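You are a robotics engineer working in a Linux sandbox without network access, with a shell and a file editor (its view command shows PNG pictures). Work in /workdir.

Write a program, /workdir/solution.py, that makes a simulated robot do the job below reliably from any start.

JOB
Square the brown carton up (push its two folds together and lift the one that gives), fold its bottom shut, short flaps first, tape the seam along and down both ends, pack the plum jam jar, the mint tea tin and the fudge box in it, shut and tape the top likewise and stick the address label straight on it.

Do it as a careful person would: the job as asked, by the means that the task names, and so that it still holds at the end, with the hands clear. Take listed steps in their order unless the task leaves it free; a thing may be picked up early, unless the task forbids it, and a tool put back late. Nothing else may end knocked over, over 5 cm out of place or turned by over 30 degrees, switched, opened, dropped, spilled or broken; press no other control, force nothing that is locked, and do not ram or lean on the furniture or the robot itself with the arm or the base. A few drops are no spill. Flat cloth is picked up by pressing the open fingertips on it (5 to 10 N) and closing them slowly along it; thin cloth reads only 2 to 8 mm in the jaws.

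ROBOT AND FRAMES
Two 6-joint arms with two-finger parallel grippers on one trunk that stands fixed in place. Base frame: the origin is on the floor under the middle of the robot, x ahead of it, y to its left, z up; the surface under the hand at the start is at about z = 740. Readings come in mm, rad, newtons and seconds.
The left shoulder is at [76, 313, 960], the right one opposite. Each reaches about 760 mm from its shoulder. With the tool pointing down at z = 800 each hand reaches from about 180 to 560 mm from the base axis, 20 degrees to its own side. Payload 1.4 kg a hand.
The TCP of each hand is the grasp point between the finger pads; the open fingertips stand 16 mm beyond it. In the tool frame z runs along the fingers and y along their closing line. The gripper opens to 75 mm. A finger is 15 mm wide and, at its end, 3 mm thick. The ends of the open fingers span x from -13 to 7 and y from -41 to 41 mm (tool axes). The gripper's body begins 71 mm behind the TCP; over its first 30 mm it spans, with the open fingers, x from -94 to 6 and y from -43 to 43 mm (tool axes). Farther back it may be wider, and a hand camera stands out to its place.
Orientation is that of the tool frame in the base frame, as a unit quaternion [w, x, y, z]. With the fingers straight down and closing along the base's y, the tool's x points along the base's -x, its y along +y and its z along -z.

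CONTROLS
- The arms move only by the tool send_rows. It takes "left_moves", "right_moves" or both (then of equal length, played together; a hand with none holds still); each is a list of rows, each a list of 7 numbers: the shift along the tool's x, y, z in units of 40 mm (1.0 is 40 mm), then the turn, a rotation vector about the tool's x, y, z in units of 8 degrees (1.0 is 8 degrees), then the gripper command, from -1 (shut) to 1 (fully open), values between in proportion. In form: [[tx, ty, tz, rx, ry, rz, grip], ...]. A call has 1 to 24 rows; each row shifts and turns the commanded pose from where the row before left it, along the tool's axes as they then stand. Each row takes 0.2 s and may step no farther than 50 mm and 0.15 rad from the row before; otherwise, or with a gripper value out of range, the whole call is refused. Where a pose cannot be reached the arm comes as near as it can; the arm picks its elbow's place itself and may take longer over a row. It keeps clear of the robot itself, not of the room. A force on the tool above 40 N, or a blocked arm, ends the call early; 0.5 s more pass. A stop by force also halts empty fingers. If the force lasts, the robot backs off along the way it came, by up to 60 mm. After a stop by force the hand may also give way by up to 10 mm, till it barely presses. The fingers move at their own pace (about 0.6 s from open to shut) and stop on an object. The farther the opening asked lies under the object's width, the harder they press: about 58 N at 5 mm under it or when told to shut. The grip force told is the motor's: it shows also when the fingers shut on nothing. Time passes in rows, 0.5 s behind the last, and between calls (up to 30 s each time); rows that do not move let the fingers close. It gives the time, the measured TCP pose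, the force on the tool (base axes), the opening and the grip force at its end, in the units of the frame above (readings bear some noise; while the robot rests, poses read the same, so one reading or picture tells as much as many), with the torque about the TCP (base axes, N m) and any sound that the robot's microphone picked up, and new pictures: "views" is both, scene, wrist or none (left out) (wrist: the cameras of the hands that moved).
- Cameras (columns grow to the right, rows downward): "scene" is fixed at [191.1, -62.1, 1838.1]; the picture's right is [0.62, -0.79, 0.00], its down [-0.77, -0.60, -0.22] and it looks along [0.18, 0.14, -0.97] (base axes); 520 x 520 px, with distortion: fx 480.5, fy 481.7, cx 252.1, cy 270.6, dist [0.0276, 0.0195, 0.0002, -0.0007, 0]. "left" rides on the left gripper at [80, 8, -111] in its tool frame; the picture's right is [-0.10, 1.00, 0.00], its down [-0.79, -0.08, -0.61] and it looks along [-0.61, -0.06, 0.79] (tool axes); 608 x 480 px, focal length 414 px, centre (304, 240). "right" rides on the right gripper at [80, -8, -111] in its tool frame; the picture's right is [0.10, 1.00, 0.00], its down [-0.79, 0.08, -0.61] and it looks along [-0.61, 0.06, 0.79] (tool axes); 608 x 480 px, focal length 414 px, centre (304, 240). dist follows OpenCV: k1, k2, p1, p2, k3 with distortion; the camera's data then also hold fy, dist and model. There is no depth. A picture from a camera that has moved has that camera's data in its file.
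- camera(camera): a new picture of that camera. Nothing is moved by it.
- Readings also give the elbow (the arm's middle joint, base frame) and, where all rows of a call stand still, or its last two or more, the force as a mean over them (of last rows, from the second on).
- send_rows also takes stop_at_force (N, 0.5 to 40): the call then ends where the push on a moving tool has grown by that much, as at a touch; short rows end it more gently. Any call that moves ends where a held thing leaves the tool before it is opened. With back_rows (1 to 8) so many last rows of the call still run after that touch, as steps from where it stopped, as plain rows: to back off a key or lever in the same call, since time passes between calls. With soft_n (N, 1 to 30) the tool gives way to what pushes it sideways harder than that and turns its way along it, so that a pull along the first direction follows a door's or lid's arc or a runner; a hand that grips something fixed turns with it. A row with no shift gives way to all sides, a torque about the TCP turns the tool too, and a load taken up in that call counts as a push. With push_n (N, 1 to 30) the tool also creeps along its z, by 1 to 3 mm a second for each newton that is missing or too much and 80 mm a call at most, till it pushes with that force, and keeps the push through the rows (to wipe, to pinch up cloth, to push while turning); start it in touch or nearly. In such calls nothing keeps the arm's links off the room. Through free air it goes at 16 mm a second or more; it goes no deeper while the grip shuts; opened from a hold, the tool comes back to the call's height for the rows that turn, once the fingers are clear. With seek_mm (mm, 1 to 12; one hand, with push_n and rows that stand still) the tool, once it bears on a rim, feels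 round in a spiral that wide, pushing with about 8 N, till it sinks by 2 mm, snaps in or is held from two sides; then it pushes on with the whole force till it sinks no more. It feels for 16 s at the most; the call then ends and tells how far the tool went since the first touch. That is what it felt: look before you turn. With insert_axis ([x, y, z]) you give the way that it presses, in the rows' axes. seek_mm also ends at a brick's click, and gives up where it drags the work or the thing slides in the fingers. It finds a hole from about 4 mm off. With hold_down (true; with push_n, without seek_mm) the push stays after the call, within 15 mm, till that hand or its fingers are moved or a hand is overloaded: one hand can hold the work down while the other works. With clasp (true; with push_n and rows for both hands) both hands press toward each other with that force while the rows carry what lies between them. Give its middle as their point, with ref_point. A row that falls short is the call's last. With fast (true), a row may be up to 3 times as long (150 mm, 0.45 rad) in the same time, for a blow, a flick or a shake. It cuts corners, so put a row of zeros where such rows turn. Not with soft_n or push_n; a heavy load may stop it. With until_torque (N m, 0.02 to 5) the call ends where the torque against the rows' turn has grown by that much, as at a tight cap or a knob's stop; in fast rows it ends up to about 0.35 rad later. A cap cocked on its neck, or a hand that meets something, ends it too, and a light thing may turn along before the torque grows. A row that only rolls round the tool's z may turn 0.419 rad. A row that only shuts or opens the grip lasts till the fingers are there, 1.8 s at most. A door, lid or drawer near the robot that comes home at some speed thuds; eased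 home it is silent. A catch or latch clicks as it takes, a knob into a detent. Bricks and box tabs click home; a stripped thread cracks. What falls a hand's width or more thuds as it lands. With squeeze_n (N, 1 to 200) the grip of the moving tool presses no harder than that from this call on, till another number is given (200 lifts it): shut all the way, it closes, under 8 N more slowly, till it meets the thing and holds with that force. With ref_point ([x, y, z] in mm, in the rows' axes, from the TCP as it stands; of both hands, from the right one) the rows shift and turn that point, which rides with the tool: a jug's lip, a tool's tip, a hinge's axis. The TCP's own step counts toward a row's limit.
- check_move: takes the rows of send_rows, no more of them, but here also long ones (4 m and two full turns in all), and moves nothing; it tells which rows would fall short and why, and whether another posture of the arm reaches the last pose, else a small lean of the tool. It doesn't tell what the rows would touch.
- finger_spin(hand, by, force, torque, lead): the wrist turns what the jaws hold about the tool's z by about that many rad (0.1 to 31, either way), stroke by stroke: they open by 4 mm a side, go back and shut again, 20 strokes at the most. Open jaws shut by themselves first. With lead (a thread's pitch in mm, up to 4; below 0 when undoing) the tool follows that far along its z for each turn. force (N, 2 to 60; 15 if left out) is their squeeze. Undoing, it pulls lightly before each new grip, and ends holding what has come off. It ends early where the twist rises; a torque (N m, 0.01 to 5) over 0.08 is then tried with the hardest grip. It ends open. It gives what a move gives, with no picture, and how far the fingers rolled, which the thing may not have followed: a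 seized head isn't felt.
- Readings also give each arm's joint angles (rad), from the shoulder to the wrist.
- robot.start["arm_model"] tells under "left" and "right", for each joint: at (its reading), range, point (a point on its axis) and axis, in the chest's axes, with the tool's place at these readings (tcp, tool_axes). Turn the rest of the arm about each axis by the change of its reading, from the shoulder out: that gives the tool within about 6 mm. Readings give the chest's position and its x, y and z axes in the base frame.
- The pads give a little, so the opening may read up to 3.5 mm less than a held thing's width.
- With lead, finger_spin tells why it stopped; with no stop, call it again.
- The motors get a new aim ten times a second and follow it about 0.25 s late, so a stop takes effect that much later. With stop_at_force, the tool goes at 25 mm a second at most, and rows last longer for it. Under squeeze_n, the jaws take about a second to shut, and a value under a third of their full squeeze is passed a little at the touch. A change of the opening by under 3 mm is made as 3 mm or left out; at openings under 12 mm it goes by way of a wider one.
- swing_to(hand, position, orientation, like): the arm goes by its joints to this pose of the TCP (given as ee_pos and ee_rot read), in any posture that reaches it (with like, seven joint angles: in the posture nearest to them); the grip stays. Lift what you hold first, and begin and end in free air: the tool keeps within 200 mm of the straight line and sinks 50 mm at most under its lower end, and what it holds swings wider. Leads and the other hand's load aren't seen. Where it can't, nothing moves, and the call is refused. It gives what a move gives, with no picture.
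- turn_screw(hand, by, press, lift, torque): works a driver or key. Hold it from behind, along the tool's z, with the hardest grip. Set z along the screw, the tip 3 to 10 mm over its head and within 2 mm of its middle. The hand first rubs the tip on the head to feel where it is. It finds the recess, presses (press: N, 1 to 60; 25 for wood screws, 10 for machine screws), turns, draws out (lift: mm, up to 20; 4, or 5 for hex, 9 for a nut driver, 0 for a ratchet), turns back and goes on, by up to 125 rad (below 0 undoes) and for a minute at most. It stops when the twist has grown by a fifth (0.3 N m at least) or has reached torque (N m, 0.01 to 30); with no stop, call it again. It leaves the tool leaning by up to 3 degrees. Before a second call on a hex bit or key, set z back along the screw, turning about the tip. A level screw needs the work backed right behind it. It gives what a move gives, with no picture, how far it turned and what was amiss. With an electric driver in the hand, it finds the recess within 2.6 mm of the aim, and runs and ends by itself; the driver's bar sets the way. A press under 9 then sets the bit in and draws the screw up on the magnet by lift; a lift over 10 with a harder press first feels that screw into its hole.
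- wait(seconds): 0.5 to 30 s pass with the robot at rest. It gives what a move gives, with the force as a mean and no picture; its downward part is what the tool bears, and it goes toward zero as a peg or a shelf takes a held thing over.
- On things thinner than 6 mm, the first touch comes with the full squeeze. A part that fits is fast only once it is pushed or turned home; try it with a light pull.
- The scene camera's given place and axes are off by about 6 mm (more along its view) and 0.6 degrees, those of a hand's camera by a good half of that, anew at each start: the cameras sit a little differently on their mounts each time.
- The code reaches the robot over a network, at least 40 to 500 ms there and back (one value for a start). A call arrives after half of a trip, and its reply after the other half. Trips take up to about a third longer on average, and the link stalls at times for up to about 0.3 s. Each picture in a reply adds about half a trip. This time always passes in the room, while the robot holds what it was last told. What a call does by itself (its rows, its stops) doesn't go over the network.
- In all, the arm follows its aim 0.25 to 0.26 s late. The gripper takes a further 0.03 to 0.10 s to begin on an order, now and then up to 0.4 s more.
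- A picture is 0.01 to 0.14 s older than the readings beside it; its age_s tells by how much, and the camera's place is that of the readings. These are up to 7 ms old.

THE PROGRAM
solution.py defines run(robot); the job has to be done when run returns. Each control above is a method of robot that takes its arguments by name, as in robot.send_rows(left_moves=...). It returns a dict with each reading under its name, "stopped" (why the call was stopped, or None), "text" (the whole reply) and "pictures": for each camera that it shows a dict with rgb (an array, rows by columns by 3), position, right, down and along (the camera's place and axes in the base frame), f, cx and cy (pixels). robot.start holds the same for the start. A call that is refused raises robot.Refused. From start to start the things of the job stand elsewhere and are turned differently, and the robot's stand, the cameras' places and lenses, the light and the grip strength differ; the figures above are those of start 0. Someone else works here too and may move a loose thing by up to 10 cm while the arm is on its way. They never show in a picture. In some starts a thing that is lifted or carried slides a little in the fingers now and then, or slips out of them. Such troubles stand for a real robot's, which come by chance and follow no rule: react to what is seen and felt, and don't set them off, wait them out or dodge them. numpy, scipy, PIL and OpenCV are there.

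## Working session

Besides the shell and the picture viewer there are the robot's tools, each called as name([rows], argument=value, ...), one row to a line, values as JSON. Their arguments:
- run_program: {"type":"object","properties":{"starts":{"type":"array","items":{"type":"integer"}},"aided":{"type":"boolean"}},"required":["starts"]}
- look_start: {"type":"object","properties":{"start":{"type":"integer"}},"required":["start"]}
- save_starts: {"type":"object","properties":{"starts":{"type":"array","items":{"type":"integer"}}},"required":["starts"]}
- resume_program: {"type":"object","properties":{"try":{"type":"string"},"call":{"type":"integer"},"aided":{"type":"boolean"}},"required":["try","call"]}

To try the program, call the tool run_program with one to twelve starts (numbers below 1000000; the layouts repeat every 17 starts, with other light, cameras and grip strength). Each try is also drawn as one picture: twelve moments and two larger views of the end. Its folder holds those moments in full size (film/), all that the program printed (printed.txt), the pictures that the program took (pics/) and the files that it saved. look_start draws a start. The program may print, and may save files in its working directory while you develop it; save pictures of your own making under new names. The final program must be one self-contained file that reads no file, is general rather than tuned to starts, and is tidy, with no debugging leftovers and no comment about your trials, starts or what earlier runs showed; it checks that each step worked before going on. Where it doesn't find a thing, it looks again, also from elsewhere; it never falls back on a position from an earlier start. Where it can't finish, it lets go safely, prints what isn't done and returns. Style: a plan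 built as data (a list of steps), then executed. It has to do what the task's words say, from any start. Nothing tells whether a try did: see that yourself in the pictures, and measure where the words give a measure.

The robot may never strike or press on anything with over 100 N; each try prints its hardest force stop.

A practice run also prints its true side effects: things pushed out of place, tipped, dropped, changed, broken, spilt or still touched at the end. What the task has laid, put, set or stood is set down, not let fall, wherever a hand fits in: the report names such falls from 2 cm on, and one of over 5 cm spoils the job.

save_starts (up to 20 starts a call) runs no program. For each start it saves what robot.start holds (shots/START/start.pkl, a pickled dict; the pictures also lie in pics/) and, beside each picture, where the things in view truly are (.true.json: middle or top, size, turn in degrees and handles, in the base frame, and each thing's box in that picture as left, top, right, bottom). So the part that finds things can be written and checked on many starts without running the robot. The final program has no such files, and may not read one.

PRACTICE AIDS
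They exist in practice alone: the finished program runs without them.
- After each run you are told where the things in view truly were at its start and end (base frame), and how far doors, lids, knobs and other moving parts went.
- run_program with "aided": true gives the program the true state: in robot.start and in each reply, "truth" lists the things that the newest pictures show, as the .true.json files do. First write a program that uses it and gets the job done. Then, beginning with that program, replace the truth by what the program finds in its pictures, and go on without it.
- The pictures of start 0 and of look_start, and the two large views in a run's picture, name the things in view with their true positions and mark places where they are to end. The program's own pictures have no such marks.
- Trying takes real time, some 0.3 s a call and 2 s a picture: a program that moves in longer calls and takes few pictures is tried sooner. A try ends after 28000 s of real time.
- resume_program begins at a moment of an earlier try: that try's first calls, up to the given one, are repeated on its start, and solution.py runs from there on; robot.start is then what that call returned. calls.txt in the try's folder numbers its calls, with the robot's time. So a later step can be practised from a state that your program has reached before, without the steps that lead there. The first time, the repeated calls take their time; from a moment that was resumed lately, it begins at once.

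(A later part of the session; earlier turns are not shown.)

View /workdir/pics/hands.png

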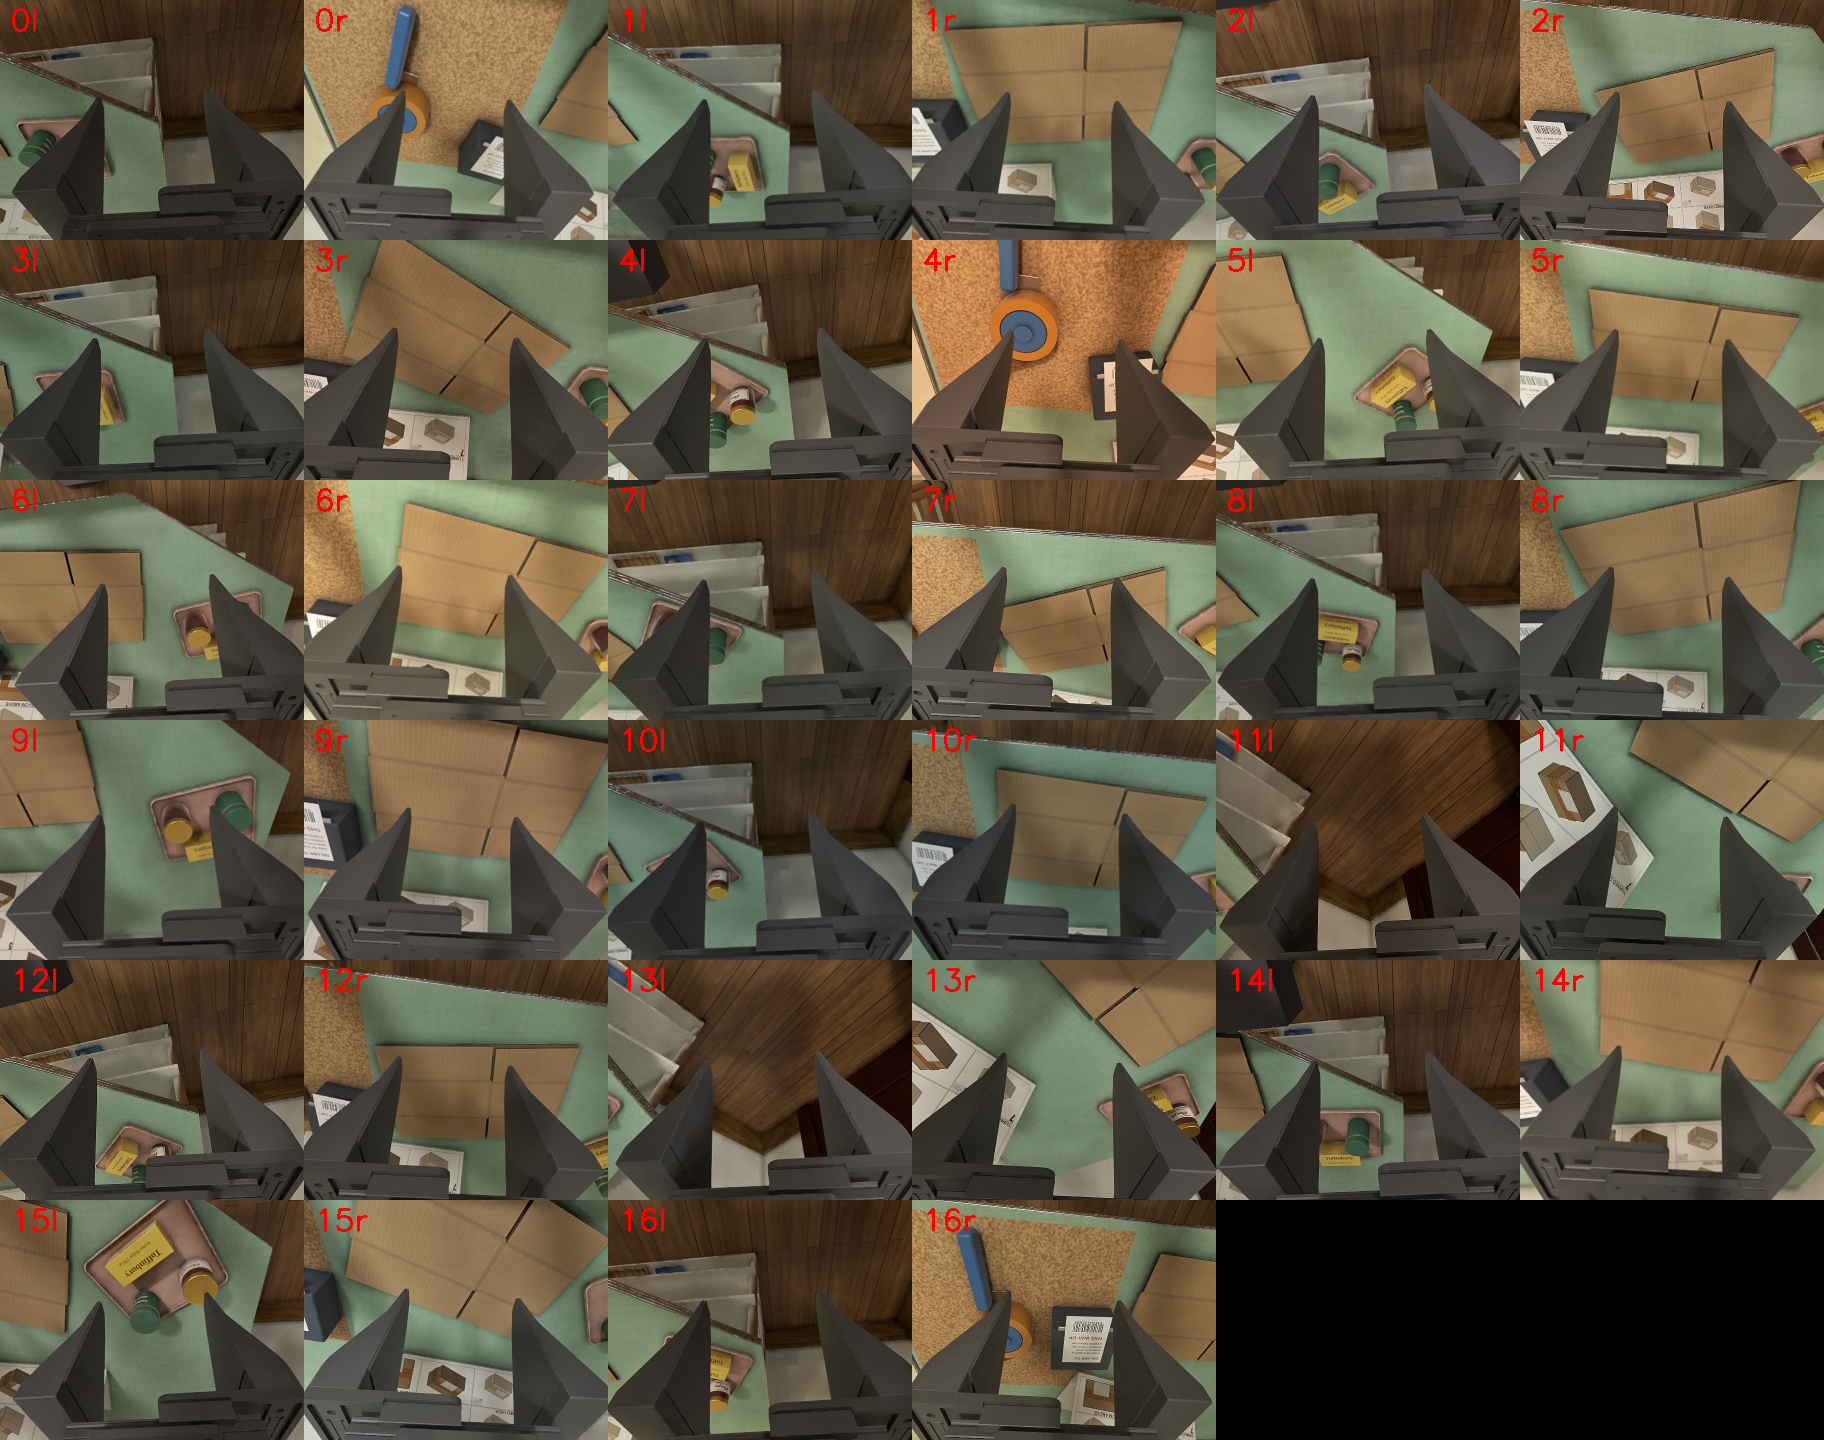

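View /workdir/pics/card.png

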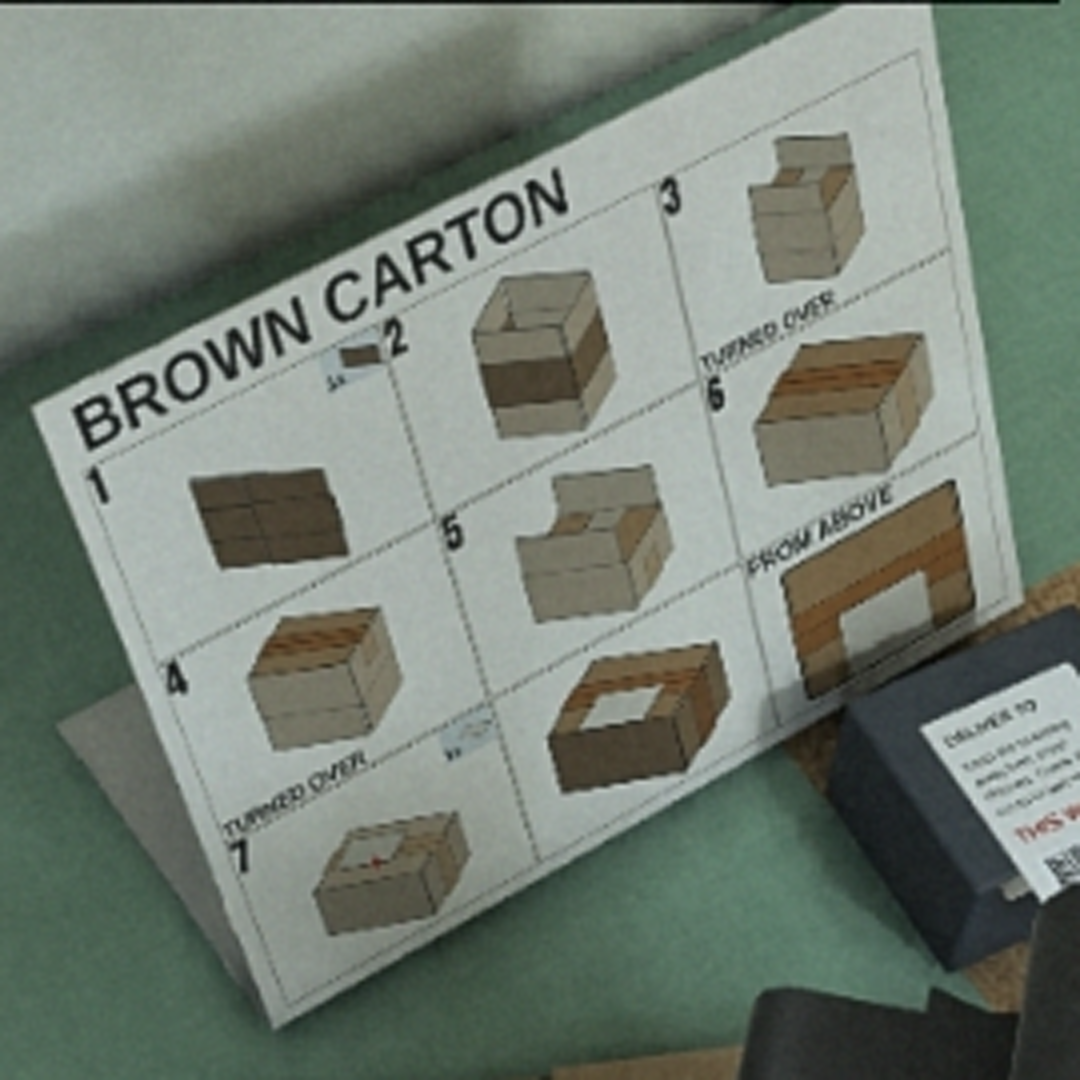

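```bash
cd /workdir; mkdir -p src exp tools; python3 -c "
import pickle, numpy as np
from scipy.spatial.transform import Rotation as Ro
np.set_printoptions(precision=2,suppress=True,linewidth=150)
# bring the arm model to zero configuration
for s in [0,1,5,11]:
  d=pickle.load(open(f'shots/{s}/start.pkl','rb'))
  for h in ['left','right']:
    m=d['arm_model'][h]
    P=np.array(m['point'],float);A=np.array(m['axis'],float);q=np.array(m['at']);tcp=np.array(m['tcp']);T=np.array(m['tool_axes']).T
    q0=np.array([0,0,0,np.pi/2,0,np.pi/2,0])
    for j in range(7):
        if j==2: continue
        R=Ro.from_rotvec(A[j]/np.linalg.norm(A[j])*(q0[j]-q[j])).as_matrix()
        P[j+1:]=(P[j+1:]-P[j])@R.T+P[j];A[j+1:]=A[j+1:]@R.T;tcp=R@(tcp-P[j])+P[j];T=R@T
    print(s,h);print(np.hstack([P,A]));print(tcp,T.T.ravel())
" | head -60
```

```text
0 left
[[ 60.   300.   -40.9    0.     0.    -1.  ]
 [ 79.98 300.    -0.    -0.     1.     0.  ]
 [ 79.98 300.    -0.     0.     0.     0.  ]
 [ 80.   299.94 263.99  -0.     1.     0.  ]
 [325.02 299.93 323.99  -0.     1.     0.  ]
 [398.96 299.98 363.46  -0.    -0.     1.  ]
 [434.32 299.97 323.99  -1.     0.    -0.  ]]
[565.35 299.99 279.93] [ 0.  0. -1.  0.  1.  0.  1. -0.  0.]
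0 right
[[  60.   -300.    -40.9     0.      0.      1.  ]
 [  80.04 -300.     -0.     -0.      1.      0.  ]
 [  80.04 -300.     -0.      0.      0.      0.  ]
 [  80.03 -299.95  264.     -0.      1.      0.  ]
 [ 324.95 -299.98  324.02   -0.      1.      0.  ]
 [ 398.96 -299.94  363.56    0.      0.     -1.  ]
 [ 434.25 -299.95  324.11    1.     -0.      0.  ]]
[ 565.32 -300.03  280.08] [ 0. -0. -1.  0.  1. -0.  1. -0.  0.]
1 left
[[ 60.   300.   -40.9    0.     0.    -1.  ]
 [ 79.94 299.98   0.    -0.     1.     0.  ]
 [ 79.94 299.98   0.     0.     0.     0.  ]
 [ 79.94 299.95 264.    -0.     1.    -0.  ]
 [325.   299.98 324.    -0.     1.    -0.  ]
 [399.   300.02 363.49  -0.    -0.     1.  ]
 [434.3  300.07 324.01  -1.    -0.    -0.  ]]
[565.31 300.07 280.03] [ 0.  0. -1. -0.  1.  0.  1.  0.  0.]
1 right
[[  60.   -300.    -40.9     0.      0.      1.  ]
 [  79.96 -299.98   -0.      0.      1.      0.  ]
 [  79.96 -299.98   -0.      0.      0.      0.  ]
 [  80.02 -299.93  264.      0.      1.     -0.  ]
 [ 324.95 -299.98  324.03    0.      1.     -0.  ]
 [ 399.03 -299.97  363.56   -0.      0.     -1.  ]
 [ 434.26 -300.    324.1     1.     -0.     -0.  ]]
[ 565.25 -300.04  280.08] [-0. -0. -1.  0.  1.  0.  1. -0. -0.]
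5 left
[[ 60.   300.   -40.9    0.     0.    -1.  ]
 [ 79.96 299.98   0.    -0.     1.     0.  ]
 [ 79.96 299.98   0.     0.     0.     0.  ]
 [ 80.03 299.95 263.98  -0.     1.     0.  ]
 [325.04 300.   323.97  -0.     1.     0.  ]
 [399.04 300.01 363.4    0.     0.     1.  ]
 [434.34 299.96 323.96  -1.    -0.     0.  ]]
[565.32 299.98 279.91] [ 0. -0. -1. -0.  1. -0.  1.  0. -0.]
5 right
[[  60.   -300.    -40.9     0.      0.      1.  ]
 [  80.02 -299.98    0.     -0.      1.      0.  ]
 [  80.02 -299.98    0.      0.      0.      0.  ]
 [  80.   -300.    263.99   -0.      1.      0.  ]
 [ 324.97 -299.97  323.97   -0.      1.      0.  ]
 [ 398.96 -300.07  363.5    -0.     -0.     -1.  ]
 [ 434.27 -299.96  324.01    1.      0.     -0.  ]]
[ 565.26 -299.97  280.06] [-0.  0. -1. -0.  1.  0.  1.  0. -0.]
11 left
[[ 60.   300.   -40.9    0.     0.    -1.  ]
 [ 80.03 299.98   0.     0.     1.     0.  ]
 [ 80.03 299.98   0.     0.     0.     0.  ]
 [ 80.05 300.   264.05   0.     1.     0.  ]
 [325.02 300.01 323.92   0.     1.    -0.  ]
```

```bash
cd /workdir; cat > src/kin.py <<'EOF'
import time

import cv2
import numpy as np
from scipy.optimize import least_squares
from scipy.spatial.transform import Rotation

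# ---------------------------------------------------------------- geometry

X, Y, Z = np.eye(3)
HANDS = ("left", "right")


def vec(*a):
    return np.array(a, float)


def unit(v):
    v = np.asarray(v, float)
    return v / np.linalg.norm(v)


def rot(axis, deg):
    return Rotation.from_rotvec(unit(axis) * np.radians(deg)).as_matrix()


def rotvec(R):
    return Rotation.from_matrix(R).as_rotvec()


def from_rotvec(v):
    return Rotation.from_rotvec(v).as_matrix()


def wrap(deg, period=360.0):
    return (deg + period / 2) % period - period / 2


def pose(p=(0, 0, 0), R=None):
    T = np.eye(4)
    T[:3, 3] = p
    if R is not None:
        T[:3, :3] = R
    return T


def inv(T):
    return pose(-T[:3, :3].T @ T[:3, 3], T[:3, :3].T)


def apply(T, p):
    return np.asarray(p, float) @ T[:3, :3].T + T[:3, 3]


def shifted(T, d):
    return pose(T[:3, 3] + d, T[:3, :3])


def turned(T, axis, deg, about):
    R = rot(axis, deg)
    return pose(R @ (T[:3, 3] - about) + about, R @ T[:3, :3])


def blend(A, B, s):
    return pose(A[:3, 3] * (1 - s) + B[:3, 3] * s,
                A[:3, :3] @ from_rotvec(s * rotvec(A[:3, :3].T @ B[:3, :3])))


def gap(A, B):
    """Distance (mm) and angle (degrees) between two poses."""
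    return (np.linalg.norm(A[:3, 3] - B[:3, 3]),
            np.degrees(np.linalg.norm(rotvec(A[:3, :3].T @ B[:3, :3]))))


def axes_zx(z, x):
    z = unit(z)
    x = unit(x - z * np.dot(x, z))
    return np.column_stack([x, np.cross(z, x), z])


def axes_zy(z, y):
    z = unit(z)
    y = unit(y - z * np.dot(y, z))
    return np.column_stack([np.cross(y, z), y, z])


def down(yaw=0.0, lean=0.0):
    """Fingers down, the hand facing yaw; lean swings the tips ahead."""
    return rot(Z, yaw) @ rot(Y, -lean) @ np.diag([-1.0, 1.0, -1.0])


# ---------------------------------------------------------------- arm model

SIDE = {"left": -1.0, "right": 1.0}
LOW = vec(-2.583, -1.536, 0.035, -1.536, 0.035, -2.059)
HIGH = vec(3.019, 2.059, 3.054, 1.536, 3.107, 2.059)
UPPER, FORE, FORE_UP, WRIST, REACH, CRANK = 264.0, 245.0, 60.0, 74.0, 166.3, 44.0
TOOL_AT_ZERO = np.column_stack([-Z, Y, X])


def arm_base(hand):
    return vec(60.0, -300.0 * SIDE[hand], 960.0)


def _rx(a):
    c, s = np.cos(a), np.sin(a)
    return np.array([[1, 0, 0], [0, c, -s], [0, s, c]])


def _ry(a):
    c, s = np.cos(a), np.sin(a)
    return np.array([[c, 0, s], [0, 1, 0], [-s, 0, c]])


def _rz(a):
    c, s = np.cos(a), np.sin(a)
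    return np.array([[c, -s, 0], [s, c, 0], [0, 0, 1]])


def chain(hand, q):
    """Tool pose, a point on each joint's axis, and each axis."""
    s = SIDE[hand]
    R1 = _rz(s * q[0])
    shoulder = arm_base(hand) + R1 @ (20.0 * X)
    elbow = shoulder + R1 @ _ry(q[1]) @ (UPPER * Z)
    pitch = q[1] + q[2] - np.pi / 2
    wrist = elbow + R1 @ _ry(pitch) @ vec(FORE, 0, FORE_UP)
    R4 = R1 @ _ry(pitch + q[3])
    centre = wrist + R4 @ (WRIST * X)
    R = R4 @ _rz(-s * (q[4] - np.pi / 2)) @ _rx(s * q[5]) @ TOOL_AT_ZERO
    T = pose(centre + R @ vec(CRANK, 0, REACH), R)
    across = R1[:, 1]
    return (T, np.array([arm_base(hand), shoulder, elbow, wrist, centre, centre]),
            np.array([s * Z, across, across, across, -s * R4[:, 2], s * R[:, 2]]))


def fk(hand, q):
    return chain(hand, q)[0]


def ik(hand, T):
    """Joint angles of the elbow-up posture; None beyond the arm's stretch."""
    s = SIDE[hand]
    w = T[:3, 3] - T[:3, :3] @ vec(CRANK, 0, REACH) - arm_base(hand)
    a = np.arctan2(w[1], w[0])
    M = _rz(-a) @ T[:3, :3] @ TOOL_AT_ZERO.T
    pitch = np.arctan2(-M[2, 0], M[0, 0])
    pitch += 2 * np.pi * (pitch < -np.pi / 2)
    r = np.hypot(w[0], w[1]) - 20.0 - WRIST * np.cos(pitch)
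    h = w[2] + WRIST * np.sin(pitch)
    d, fore = np.hypot(r, h), np.hypot(FORE, FORE_UP)
    if not abs(UPPER - fore) < d < UPPER + fore:
        return None
    q2 = np.arctan2(r, h) - np.arccos((UPPER**2 + d * d - fore**2) / (2 * UPPER * d))
    q3 = np.pi - np.arccos((UPPER**2 + fore**2 - d * d) / (2 * UPPER * fore)) + np.arctan2(FORE_UP, FORE)
    return vec(s * a, q2, q3, pitch - q2 - q3 + np.pi / 2,
               np.pi / 2 - s * np.arcsin(np.clip(M[1, 0], -1, 1)), s * np.arctan2(-M[1, 2], M[1, 1]))


def margin(hand, T):
    """How far (rad) the pose lies inside the joints' ranges and the arm's stretch."""
    q = ik(hand, T)
    if q is None:
        return -1.0
    return min(np.min(q - LOW), np.min(HIGH - q), q[2] - 0.45)
EOF
python3 -c "
import sys;sys.path.insert(0,'src')
from kin import *
import pickle
np.set_printoptions(precision=3,suppress=True,linewidth=150)
for s in [0,1,5,11]:
  d=pickle.load(open(f'shots/{s}/start.pkl','rb'))
  for h in HANDS:
    q=np.array(d[h+'_joint angles'])[[0,1,3,4,5,6]]
    T=fk(h,q); w=d[h+'_ee_rot']
    Tm=pose(d[h+'_ee_pos'],Rotation.from_quat([*w[1:],w[0]]).as_matrix())
    print(gap(T,Tm), ik(h,Tm)-q)
for h in HANDS:
  for i in range(1000):
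    q=LOW+(HIGH-LOW)*np.random.rand(6); q[1]=np.random.uniform(0,1.2);q[2]=np.random.uniform(.5,2.2);q[0]*=.5
    e=np.abs(ik(h,fk(h,q))-q).max()
    if e>1e-6: print(q,ik(h,fk(h,q)));break
"

```

```text
(np.float64(0.48145314543726386), np.float64(0.10660445622430174)) [-0.     0.    -0.001 -0.     0.001  0.001]
(np.float64(0.320111428291966), np.float64(0.13504414662245284)) [-0.001  0.001 -0.     0.001 -0.001 -0.   ]
(np.float64(0.729076160632846), np.float64(0.0930263642908636)) [-0.002 -0.001 -0.     0.001  0.    -0.001]
(np.float64(0.33795223334186353), np.float64(0.1431465277542431)) [ 0.001 -0.001  0.     0.     0.001 -0.001]
(np.float64(0.36558468185841386), np.float64(0.07940487010794312)) [ 0.001  0.    -0.001  0.001 -0.     0.   ]
(np.float64(0.4314411830287156), np.float64(0.12774907799833848)) [-0.002 -0.     0.    -0.001 -0.002 -0.003]
(np.float64(0.6114467771499384), np.float64(0.2372973970323864)) [ 0.001 -0.002 -0.    -0.001 -0.001 -0.002]
(np.float64(0.3743324190250886), np.float64(0.041119814978115385)) [ 0.001 -0.001  0.002 -0.001 -0.     0.001]
[-1.258  0.49   0.56  -1.476  1.854  1.88 ] [-1.258  0.49   0.56   4.807  1.854  1.88 ]
[ 0.258  0.394  0.509 -1.209  1.3    0.297] [0.258 0.394 0.509 5.074 1.3   0.297]
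```

```bash
cd /workdir; cat > tools/build.sh <<'EOF'
#!/bin/bash
# usage: build.sh file1 file2 ... -> solution.py
cat "$@" > /workdir/solution.py
python3 -m py_compile /workdir/solution.py && echo built
EOF
chmod +x tools/build.sh
cat > exp/e1.py <<'EOF'

import pickle, os
np.set_printoptions(precision=2,suppress=True,linewidth=150)
def meas(r,h):
    w=r[h+'_ee_rot']
    return pose(r[h+'_ee_pos'],Rotation.from_quat([*w[1:],w[0]]).as_matrix())
def run(robot):
    print(os.getcwd(), [a for a in dir(robot) if not a.startswith('_')])
    r=robot.start
    cmd={h:meas(r,h) for h in HANDS}
    log=[]
    def show(tag,h,r):
        M=meas(r,h)
        print(tag,h,'t',r['time_s'],'err',M[:3,3]-cmd[h][:3,3],np.degrees(rotvec(M[:3,:3]@cmd[h][:3,:3].T)),'F',r[h+'_contact_force'],r['stopped'])
        log.append((tag,h,cmd[h].copy(),{k:v for k,v in r.items()}))
    def go(h,T,grip=1,step=30,views=None):
        d,a=gap(cmd[h],T)
        n=max(1,int(np.ceil(max(d/step,a/7))))
        A=cmd[h];rows=[];P=A
        for i in range(1,n+1):
            Q=blend(A,T,i/n);D=inv(P)@Q
            rows.append([*(D[:3,3]/40),*(np.degrees(rotvec(D[:3,:3]))/8),grip]);P=Q
        kw={'views':views} if views else {}
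        while rows:
            r=robot.send_rows(**{h+'_moves':[[float(x) for x in w] for w in rows[:24]]},**kw);rows=rows[24:]
        cmd[h]=T
        show('go',h,r)
        return r
    h='right'
    for i in range(3):
        r=go(h,cmd[h])
    print(r['text'])
    A=cmd[h]
    for i in range(2):
        go(h,shifted(A,vec(100,0,0)));go(h,A)
    go(h,shifted(A,vec(0,0,50)));go(h,A)
    for i in range(5): go(h,shifted(cmd[h],vec(0,2,0)))
    for i in range(5): go(h,shifted(cmd[h],vec(0,0,2)))
    def look(h,target,dist,yaw,lean):
        R=down(yaw,lean)
        # camera axis tipped up-picture by 14 deg
        d=R@unit(vec(-0.40,0,0.92))
        cam=target-d*dist
        T=pose(cam-R@vec(80,0,-111),R)
        print('margin',margin(h,T),T[:3,3])
        return go(h,T,views='wrist')
    g=vec(449,-531,769)
    look(h,g,340,0,-22)
    look(h,g+vec(70,10,0),260,0,-22)
    look(h,g+vec(-60,10,0),260,0,-22)
    look(h,g,330,-70,0)
    look(h,g+vec(50,0,0),260,-80,10)
    look(h,g,340,0,-10)
    look(h,g,330,70,0)
    look(h,g,340,0,-10)
    f=vec(470,-366,800)
    look(h,f,260,0,-22)
    look(h,f,260,0,15)
    look(h,f,280,70,10)
    c=vec(443,-80,750)
    look(h,c,380,30,-15)
    look(h,vec(720,-150,870),330,20,35)
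    r=robot.camera(camera='scene')
    print(r['text'], r.keys())
    pickle.dump(log,open('log.pkl','wb'))
EOF
tools/build.sh src/kin.py exp/e1.py
```

```text
built
```

run_program(starts=[16], aided=true)

```text
start 16: the program ran to its end; ended at 50 s after 33 calls; force stops 0; side effects: none; picture: runs/003_start16/film.png
truly, at the start (base frame, mm): plum jam jar middle [617.0, 356.0, 778.0], turned -118.0 degrees; brown carton inside top [406.0, -4.0, 818.0], turned -93.0 degrees; mint tea tin middle [567.0, 263.0, 779.0], turned -118.0 degrees; fudge box middle [516.0, 348.0, 764.0], turned -116.0 degrees; address label middle [460.0, -367.0, 815.0], turned -88.0 degrees; label feeder middle [486.0, -366.0, 777.0], turned -88.0 degrees; blue tape gun middle [449.0, -531.0, 769.0], turned 4.0 degrees; brown carton right bottom flap middle [357.0, -187.0, 744.0], turned to -0.0 degrees (shut 90.0, open 0.0); brown carton back bottom flap middle [355.0, -152.0, 751.0], turned to 0.0 degrees (shut 90.0, open 0.0); brown carton right wall middle [442.0, -192.0, 744.0], turned to 2.0 degrees (shut 90.0, open 0.0); brown carton back wall middle [443.0, -156.0, 751.0], turned to 178.0 degrees (shut 90.0, open 0.0); gift tray middle [556.0, 326.0, 746.0], turned -118.0 degrees; brown carton back top flap middle [532.0, -160.0, 751.0], turned to 0.0 degrees (shut 90.0, open 0.0)
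truly, at the end (base frame, mm): plum jam jar middle [617.0, 356.0, 778.0], turned -118.0 degrees; brown carton inside top [406.0, -4.0, 818.0], turned -93.0 degrees; mint tea tin middle [567.0, 263.0, 779.0], turned -118.0 degrees; fudge box middle [516.0, 348.0, 764.0], turned -116.0 degrees; address label middle [460.0, -367.0, 815.0], turned -88.0 degrees; brown carton back wall middle [443.0, -156.0, 751.0], turned to 178.0 degrees (shut 90.0, open 0.0); brown carton back bottom flap middle [355.0, -152.0, 751.0], turned to 0.0 degrees (shut 90.0, open 0.0); brown carton back top flap middle [532.0, -160.0, 751.0], turned to 0.0 degrees (shut 90.0, open 0.0); label feeder middle [486.0, -366.0, 777.0], turned -88.0 degrees; brown carton front bottom flap middle [362.0, -2.0, 742.0], turned to 0.0 degrees (shut 90.0, open 0.0); brown carton left wall middle [452.0, 29.0, 748.0], turned to 2.0 degrees (shut 90.0, open 0.0); brown carton front top flap middle [539.0, -11.0, 742.0], turned to 0.0 degrees (shut 90.0, open 0.0); brown carton left bottom flap middle [367.0, 33.0, 748.0], turned to 0.0 degrees (shut 90.0, open 0.0); brown carton left top flap middle [537.0, 25.0, 748.0], turned to 0.0 degrees (shut 90.0, open 0.0); carton leaflet middle [803.0, -177.0, 873.0], turned -109.0 degrees; gift tray middle [556.0, 326.0, 746.0], turned -118.0 degrees
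truly, parts that move: brown carton right bottom flap turns from 90 (shut) to 0 (open) degrees: -0 at the start, -0 to -0 on the way, -0 at the end; brown carton back bottom flap turns from 90 (shut) to 0 (open) degrees: 0 at the start, 0 to 0 on the way, 0 at the end; brown carton right wall turns from 90 (shut) to 0 (open) degrees: 2 at the start, 2 to 2 on the way, 2 at the end; brown carton back wall turns from 90 (shut) to 0 (open) degrees: 178 at the start, 178 to 178 on the way, 178 at the end; brown carton back top flap turns from 90 (shut) to 0 (open) degrees: 0 at the start, 0 to 0 on the way, 0 at the end; brown carton right top flap turns from 90 (shut) to 0 (open) degrees: -0 at the start, -0 to -0 on the way, -0 at the end; brown carton front bottom flap turns from 90 (shut) to 0 (open) degrees: 0 at the start, 0 to 0 on the way, 0 at the end; brown carton left bottom flap turns from 90 (shut) to 0 (open) degrees: 0 at the start, 0 to 0 on the way, 0 at the end
 None
go right t 13.1 err [ 0.  -1.1 -0.7] [0.12 0.46 0.11] F [3.5, -3.6, 2.2] None
go right t 13.9 err [ 0.2 -1.5 -0.3] [0.12 0.46 0.11] F [3.0, -2.0, 0.8] None
go right t 14.8 err [-0.1 -1.4 -1.1] [0.12 0.57 0.11] F [3.6, -3.5, 0.4] None
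go right t 15.6 err [-0.4 -1.2 -2.7] [0.12 0.57 0.11] F [2.3, -1.3, -0.7] None
go right t 16.5 err [-0.7 -0.8 -4. ] [ 0.12  0.57 -0.  ] F [-1.2, 0.9, -2.7] None
go right t 17.3 err [-1.4 -0.3 -4.6] [ 0.23  0.69 -0.  ] F [-1.3, 0.5, -3.4] None
go right t 18.2 err [-1.1 -0.2 -5.1] [0.23 0.8  0.11] F [-3.3, 0.6, -3.2] None
go right t 19.0 err [-1.1 -0.5 -4.9] [ 0.23  0.69 -0.  ] F [-0.7, -0.6, -1.7] None
margin -1.0 [ 472.7 -531.   976. ]
go right t 20.5 err [-122.6   67.3    0.8] [ -0.49 -14.55  -0.14] F [-5.1, 2.0, -2.5] None
margin -1.0 [ 544.79 -521.    896.03]
go right t 22.1 err [-126.29   63.4    37.07] [ -0.79 -14.66   0.15] F [-3.6, 0.8, 0.0] None
margin -1.0 [ 414.79 -521.    896.03]
go right t 23.8 err [-121.09   68.      2.77] [ -0.27 -13.74  -0.18] F [4.8, -2.3, 0.8] None
margin 0.0196138360485989 [ 431.36 -482.53  960.63]
go right t 26.8 err [-139.76   66.03    3.77] [ -0.66 -13.55   0.66] F [3.9, -1.3, 2.0] None
margin 0.3021414392578792 [ 491.11 -486.25  890.39]
go right t 28.3 err [-125.01   64.55   25.21] [ -0.4  -14.37   0.29] F [-3.5, 1.1, 0.0] None
margin -1.0 [ 429.15 -531.    976.4 ]
go right t 31.4 err [-142.85   68.6     0.9 ] [ -0.25 -14.36  -0.21] F [-1.2, 1.4, -1.7] None
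margin -0.016027946432394025 [ 431.36 -579.47  960.63]
go right t 34.4 err [-139.76   65.47    4.77] [ -0.71 -13.4   -0.09] F [4.2, -4.0, 2.2] None
margin -1.0 [ 429.15 -531.    976.4 ]
go right t 37.4 err [-144.35   65.5     2.5 ] [ -0.54 -14.36   0.39] F [-3.8, 2.0, -3.0] None
margin -1.0 [ 495.79 -366.    927.03]
go right t 39.5 err [-133.99   63.     20.87] [ -0.56 -14.66   0.11] F [-6.0, -0.4, -2.1] None
margin 0.6738164141801042 [ 414.15 -366.    916.97]
go right t 41.5 err [-127.75   64.6     0.83] [ -0.68 -13.71  -0.09] F [4.3, 0.7, 2.8] None
margin 0.23188291548571094 [ 450.68 -419.07  938.07]
go right t 44.4 err [-137.68   65.17    7.43] [ -1.01 -13.97   0.06] F [-1.6, 1.2, -0.4] None
margin -1.0 [436.41 -83.81 997.9 ]
go right t 47.4 err [-144.61   29.61   -4.9 ] [  1.21 -16.19   4.16] F [-4.0, -5.7, -3.2] None
margin 0.5248983687962634 [ 577.01 -202.04  997.39]
go right t 49.7 err [-143.01   44.04   29.41] [  0.58 -15.11   3.62] F [4.4, 3.0, 2.5] None
taken dict_keys(['stopped', 'text', 'taken', 'truth', 'pictures'])
```

```bash
cd /workdir; ls -R runs/003_start16 | head -70; head -c 5000 runs/003_start16/printed.txt; cat runs/003_start16/calls.txt | head -20
```

```text
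runs/003_start16:
calls.txt
film
film.png
log.pkl
pics
printed.txt
solution.py

runs/003_start16/film:
00_0s.png
01_5s.png
02_10s.png
03_16s.png
04_22s.png
05_28s.png
06_28s.png
07_34s.png
08_39s.png
09_47s.png
10_50s.png
11_50s.png

runs/003_start16/pics:
000_left.json
000_left.png
000_right.json
000_right.png
000_scene.json
000_scene.png
023_right.json
023_right.png
024_right.json
024_right.png
026_right.json
026_right.png
027_right.json
027_right.png
028_right.json
028_right.png
030_right.json
030_right.png
031_right.json
031_right.png
033_right.json
033_right.png
034_right.json
034_right.png
036_right.json
036_right.png
037_right.json
037_right.png
038_right.json
038_right.png
040_right.json
040_right.png
041_scene.json
041_scene.png
/workdir/runs/003_start16 ['Refused', 'start']
go right t 0.8 err [0.1 0.  0. ] [-0.11  0.    0.  ] F [-0.6, -0.5, 0.2] None
go right t 1.7 err [0.1 0.  0. ] [-0.11  0.    0.  ] F [0.3, -0.1, 0.3] None
go right t 2.5 err [0.1 0.  0. ] [-0.11  0.    0.  ] F [-0.1, -0.4, -0.2] None
time_s: 2.5
left_ee_pos: [240.8, 491.5, 973.0]
left_ee_rot: [-0.002, -0.002, 1.0, 0.005]
left_contact_force: [-0.8, 0.6, -0.1]
left_mean force: [0.27, 0.01, -0.02]
left_moment: [0.02, -0.04, -0.03]
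left_grip_width: 75.0
left_grip_force: 0.0
left_joint angles: [-0.7, 0.086, 0.0, 1.765, 1.288, 1.581, -0.696]
left_elbow: [92.9, 327.0, 1223.0]
right_ee_pos: [281.0, -433.2, 973.0]
right_ee_rot: [-0.003, 0.002, 1.0, -0.006]
right_contact_force: [-0.1, -0.4, -0.2]
right_mean force: [-0.03, 0.15, 0.25]
right_moment: [0.01, -0.01, 0.0]
right_grip_width: 75.0
right_grip_force: 0.0
right_joint angles: [-0.459, 0.094, 0.0, 1.756, 1.292, 1.583, -0.456]
right_elbow: [99.8, -320.0, 1222.9]
right joints allow a turn about the tool's z of: [2.618, -1.571]
chest position: [0.1, 0.2, 959.9]
chest axes: [[1.0, 0.0, 0.0], [0.0, 1.0, 0.0], [0.0, 0.0, 1.0]]
go right t 4.0 err [-2.2 -0.1  0.9] [-0.11 -0.34  0.12] F [-7.6, 1.7, -3.2] None
go right t 5.5 err [2.3 0.4 1.4] [ 0.12  0.57 -0.12] F [4.7, -1.1, 2.1] None
go right t 6.9 err [-3.2 -1.5  0.3] [-0.12 -0.46  0.12] F [-6.8, 1.3, -3.7] None
go right t 8.4 err [ 1.3  2.7 -0.6] [ 0.12  0.46 -0.12] F [4.8, -1.0, 2.7] None
go right t 9.4 err [-0.1  2.3 -3.1] [ 0.11  0.34 -0.12] F [-1.8, 2.1, -2.6] None
go right t 10.5 err [0.8 1.1 0.5] [ 0.12  0.46 -0.12] F [3.1, -1.9, 1.9] None
go right t 11.3 err [ 0.4  0.7 -0.3] [0.12 0.57 0.11] F [4.3, -1.8, 1.4] None
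go right t 12.2 err [-0.1 -0.8 -0.8] [0.12 0.57 0.11] F [2.7, -1.7, 0.7] None
go right t 13.1 err [ 0.  -1.1 -0.7] [0.12 0.46 0.11] F [3.5, -3.6, 2.2] None
go right t 13.9 err [ 0.2 -1.5 -0.3] [0.12 0.46 0.11] F [3.0, -2.0, 0.8] None
go right t 14.8 err [-0.1 -1.4 -1.1] [0.12 0.57 0.11] F [3.6, -3.5, 0.4] None
go right t 15.6 err [-0.4 -1.2 -2.7] [0.12 0.57 0.11] F [2.3, -1.3, -0.7] None
go right t 16.5 err [-0.7 -0.8 -4. ] [ 0.12  0.57 -0.  ] F [-1.2, 0.9, -2.7] None
go right t 17.3 err [-1.4 -0.3 -4.6] [ 0.23  0.69 -0.  ] F [-1.3, 0.5, -3.4] None
go right t 18.2 err [-1.1 -0.2 -5.1] [0.23 0.8  0.11] F [-3.3, 0.6, -3.2] None
go right t 19.0 err [-1.1 -0.5 -4.9] [ 0.23  0.69 -0.  ] F [-0.7, -0.6, -1.7] None
margin -1.0 [ 472.7 -531.   976. ]
go right t 20.5 err [-122.6   67.3    0.8] [ -0.49 -14.55  -0.14] F [-5.1, 2.0, -2.5] None
margin -1.0 [ 544.79 -521.    896.03]
go right t 22.1 err [-126.29   63.4    37.07] [ -0.79 -14.66   0.15] F [-3.6, 0.8, 0.0] None
margin -1.0 [ 414.79 -521.    896.03]
go right t 23.8 err [-121.09   68.      2.77] [ -0.27 -13.74  -0.18] F [4.8, -2.3, 0.8] None
margin 0.0196138360485989 [ 431.36 -482.53  960.63]
go right t 26.8 err [-139.76   66.03    3.77] [ -0.66 -13.55   0.66] F [3.9, -1.3, 2.0] None
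margin 0.3021414392578792 [ 491.11 -486.25  890.39]
go right t 28.3 err [-125.01   64.55   25.21] [ -0.4  -14.37   0.29] F [-3.5, 1.1, 0.0] None
margin -1.0 [ 429.15 -531.    976.4 ]
go right t 31.4 err [-142.85   68.6     0.9 ] [ -0.25 -14.36  -0.21] F [-1.2, 1.4, -1.7] None
margin -0.016027946432394025 [ 431.36 -579.47  960.63]
go right t 34.4 err [-139.76   65.47    4.77] [ -0.71 -13.4   -0.09] F [4.2, -4.0, 2.2] None
margin -1.0 [ 429.15 -531.    976.4 ]
go right t 37.4 err [-144.35   65.5     2.5 ] [ -0.54 -14.36   0.39] F [-3.8, 2.0, -3.0] None
margin -1.0 [ 495.79 -366.    927.03]
go right t 39.5 err [-133.99   63.     20.87] [ -0.56 -14.66   0.11] F [-6.0, -0.4, -2.1] None
margin 0.6738164141801042 [ 414.15 -366.    916.97]
go right t 41.5 err [-127.75   64.6     0.83] [ -0.68 -13.71  -0.09] F [4.3, 0.7, 2.8] None
margin 0.23188291548571094 [ 450.68 -419.07  938.07]
go right t 44.4 err [-137.68   65.17    7.43] [ -1.01 -13.97   0.06] F [-1.6, 1.2, -0.4] None
margin -1.0 [436.41 -83.81 997.9 ]
go right t 47.4 err [-144.61   29.61   -4.9 ] [  1.21 -16.19   4.16] F [-4.0, -5.7, -3.2] None
margin 0.5248983687962634 [ 577.01 -202.04  997.39]
go right t 49.7 err [-143.01   44.04   29.41] [  0.58 -15.11   3.62] F [4.4, 3.0, 2.5] None
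taken dict_keys(['stopped', 'text', 'taken', 'truth', 'pictures'])
1 0.8 s send_rows
2 1.7 s send_rows
3 2.5 s send_rows
4 4.0 s send_rows
5 5.5 s send_rows
6 6.9 s send_rows
7 8.4 s send_rows
8 9.4 s send_rows
9 10.5 s send_rows
10 11.3 s send_rows
11 12.2 s send_rows
12 13.1 s send_rows
13 13.9 s send_rows
14 14.8 s send_rows
15 15.6 s send_rows
16 16.5 s send_rows
17 17.3 s send_rows
18 18.2 s send_rows
19 19.0 s send_rows
20 20.5 s send_rows
```

View /workdir/runs/003_start16/film.png

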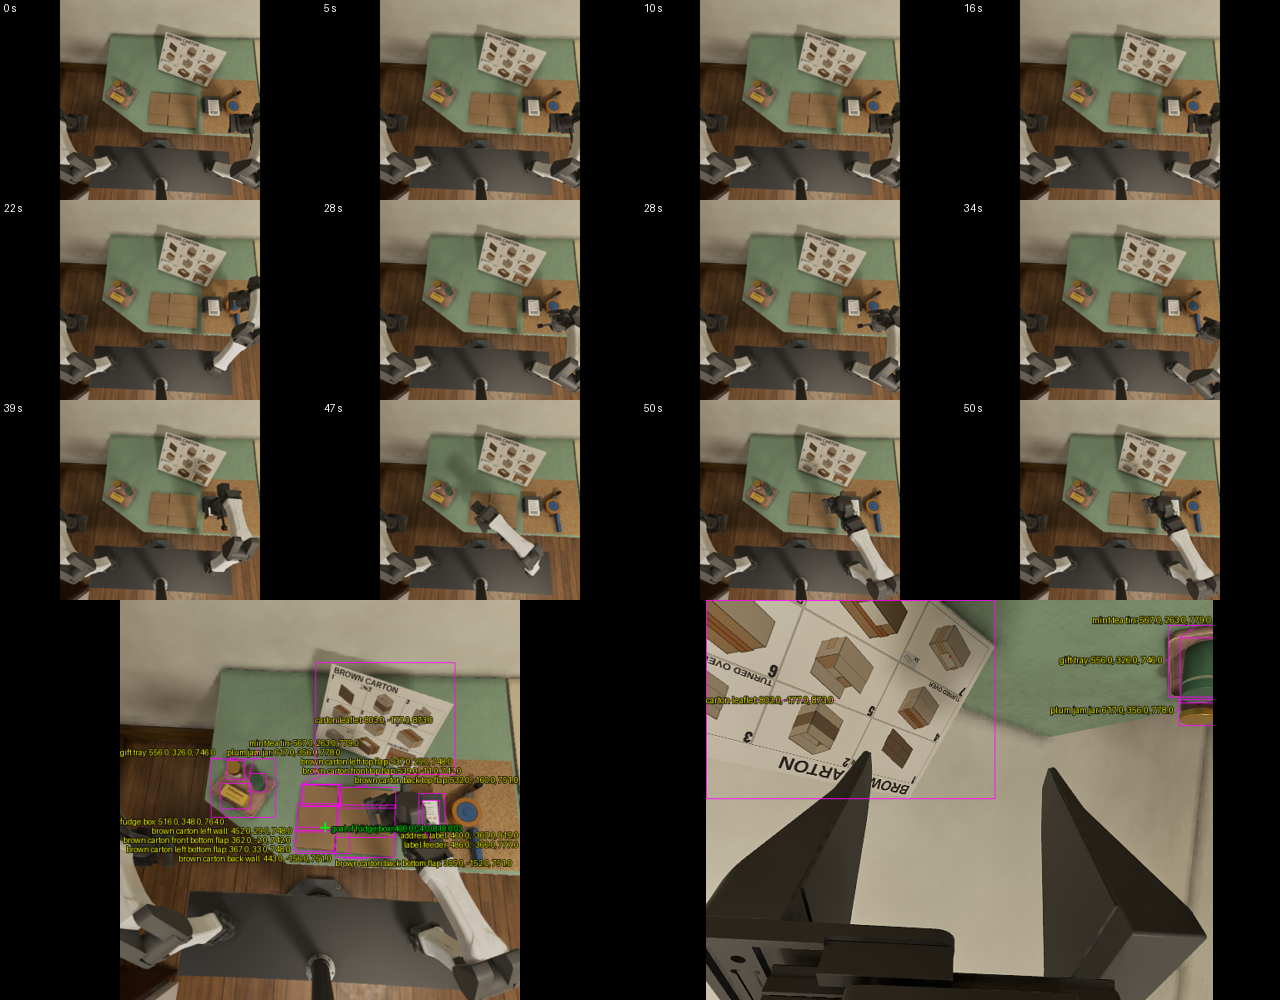

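```bash
cd /workdir; cat > tools/mont.py <<'EOF'
#!/usr/bin/env python3
# mont.py out cols scale files...
import sys,cv2,numpy as np,os
out,cols,sc=sys.argv[1],int(sys.argv[2]),float(sys.argv[3])
ims=[]
for f in sys.argv[4:]:
    im=cv2.imread(f)
    if 'left' in f or 'right' in f: im=im[::-1,::-1].copy()
    im=cv2.resize(im,None,fx=sc,fy=sc,interpolation=cv2.INTER_AREA if sc<1 else cv2.INTER_CUBIC)
    cv2.putText(im,os.path.basename(f)[:-4],(4,14),0,0.5,(0,255,255),1,cv2.LINE_AA)
    ims.append(im)
H=max(i.shape[0] for i in ims);W=max(i.shape[1] for i in ims)
rows=(len(ims)+cols-1)//cols
M=np.zeros((rows*H,cols*W,3),np.uint8)
for k,im in enumerate(ims):
    r,c=divmod(k,cols);M[r*H:r*H+im.shape[0],c*W:c*W+im.shape[1]]=im
cv2.imwrite(out,M)
EOF
chmod +x tools/mont.py; tools/mont.py pics/m.png 3 0.9 runs/003_start16/pics/0[23]*_right.png
```

```text
(no output)
```

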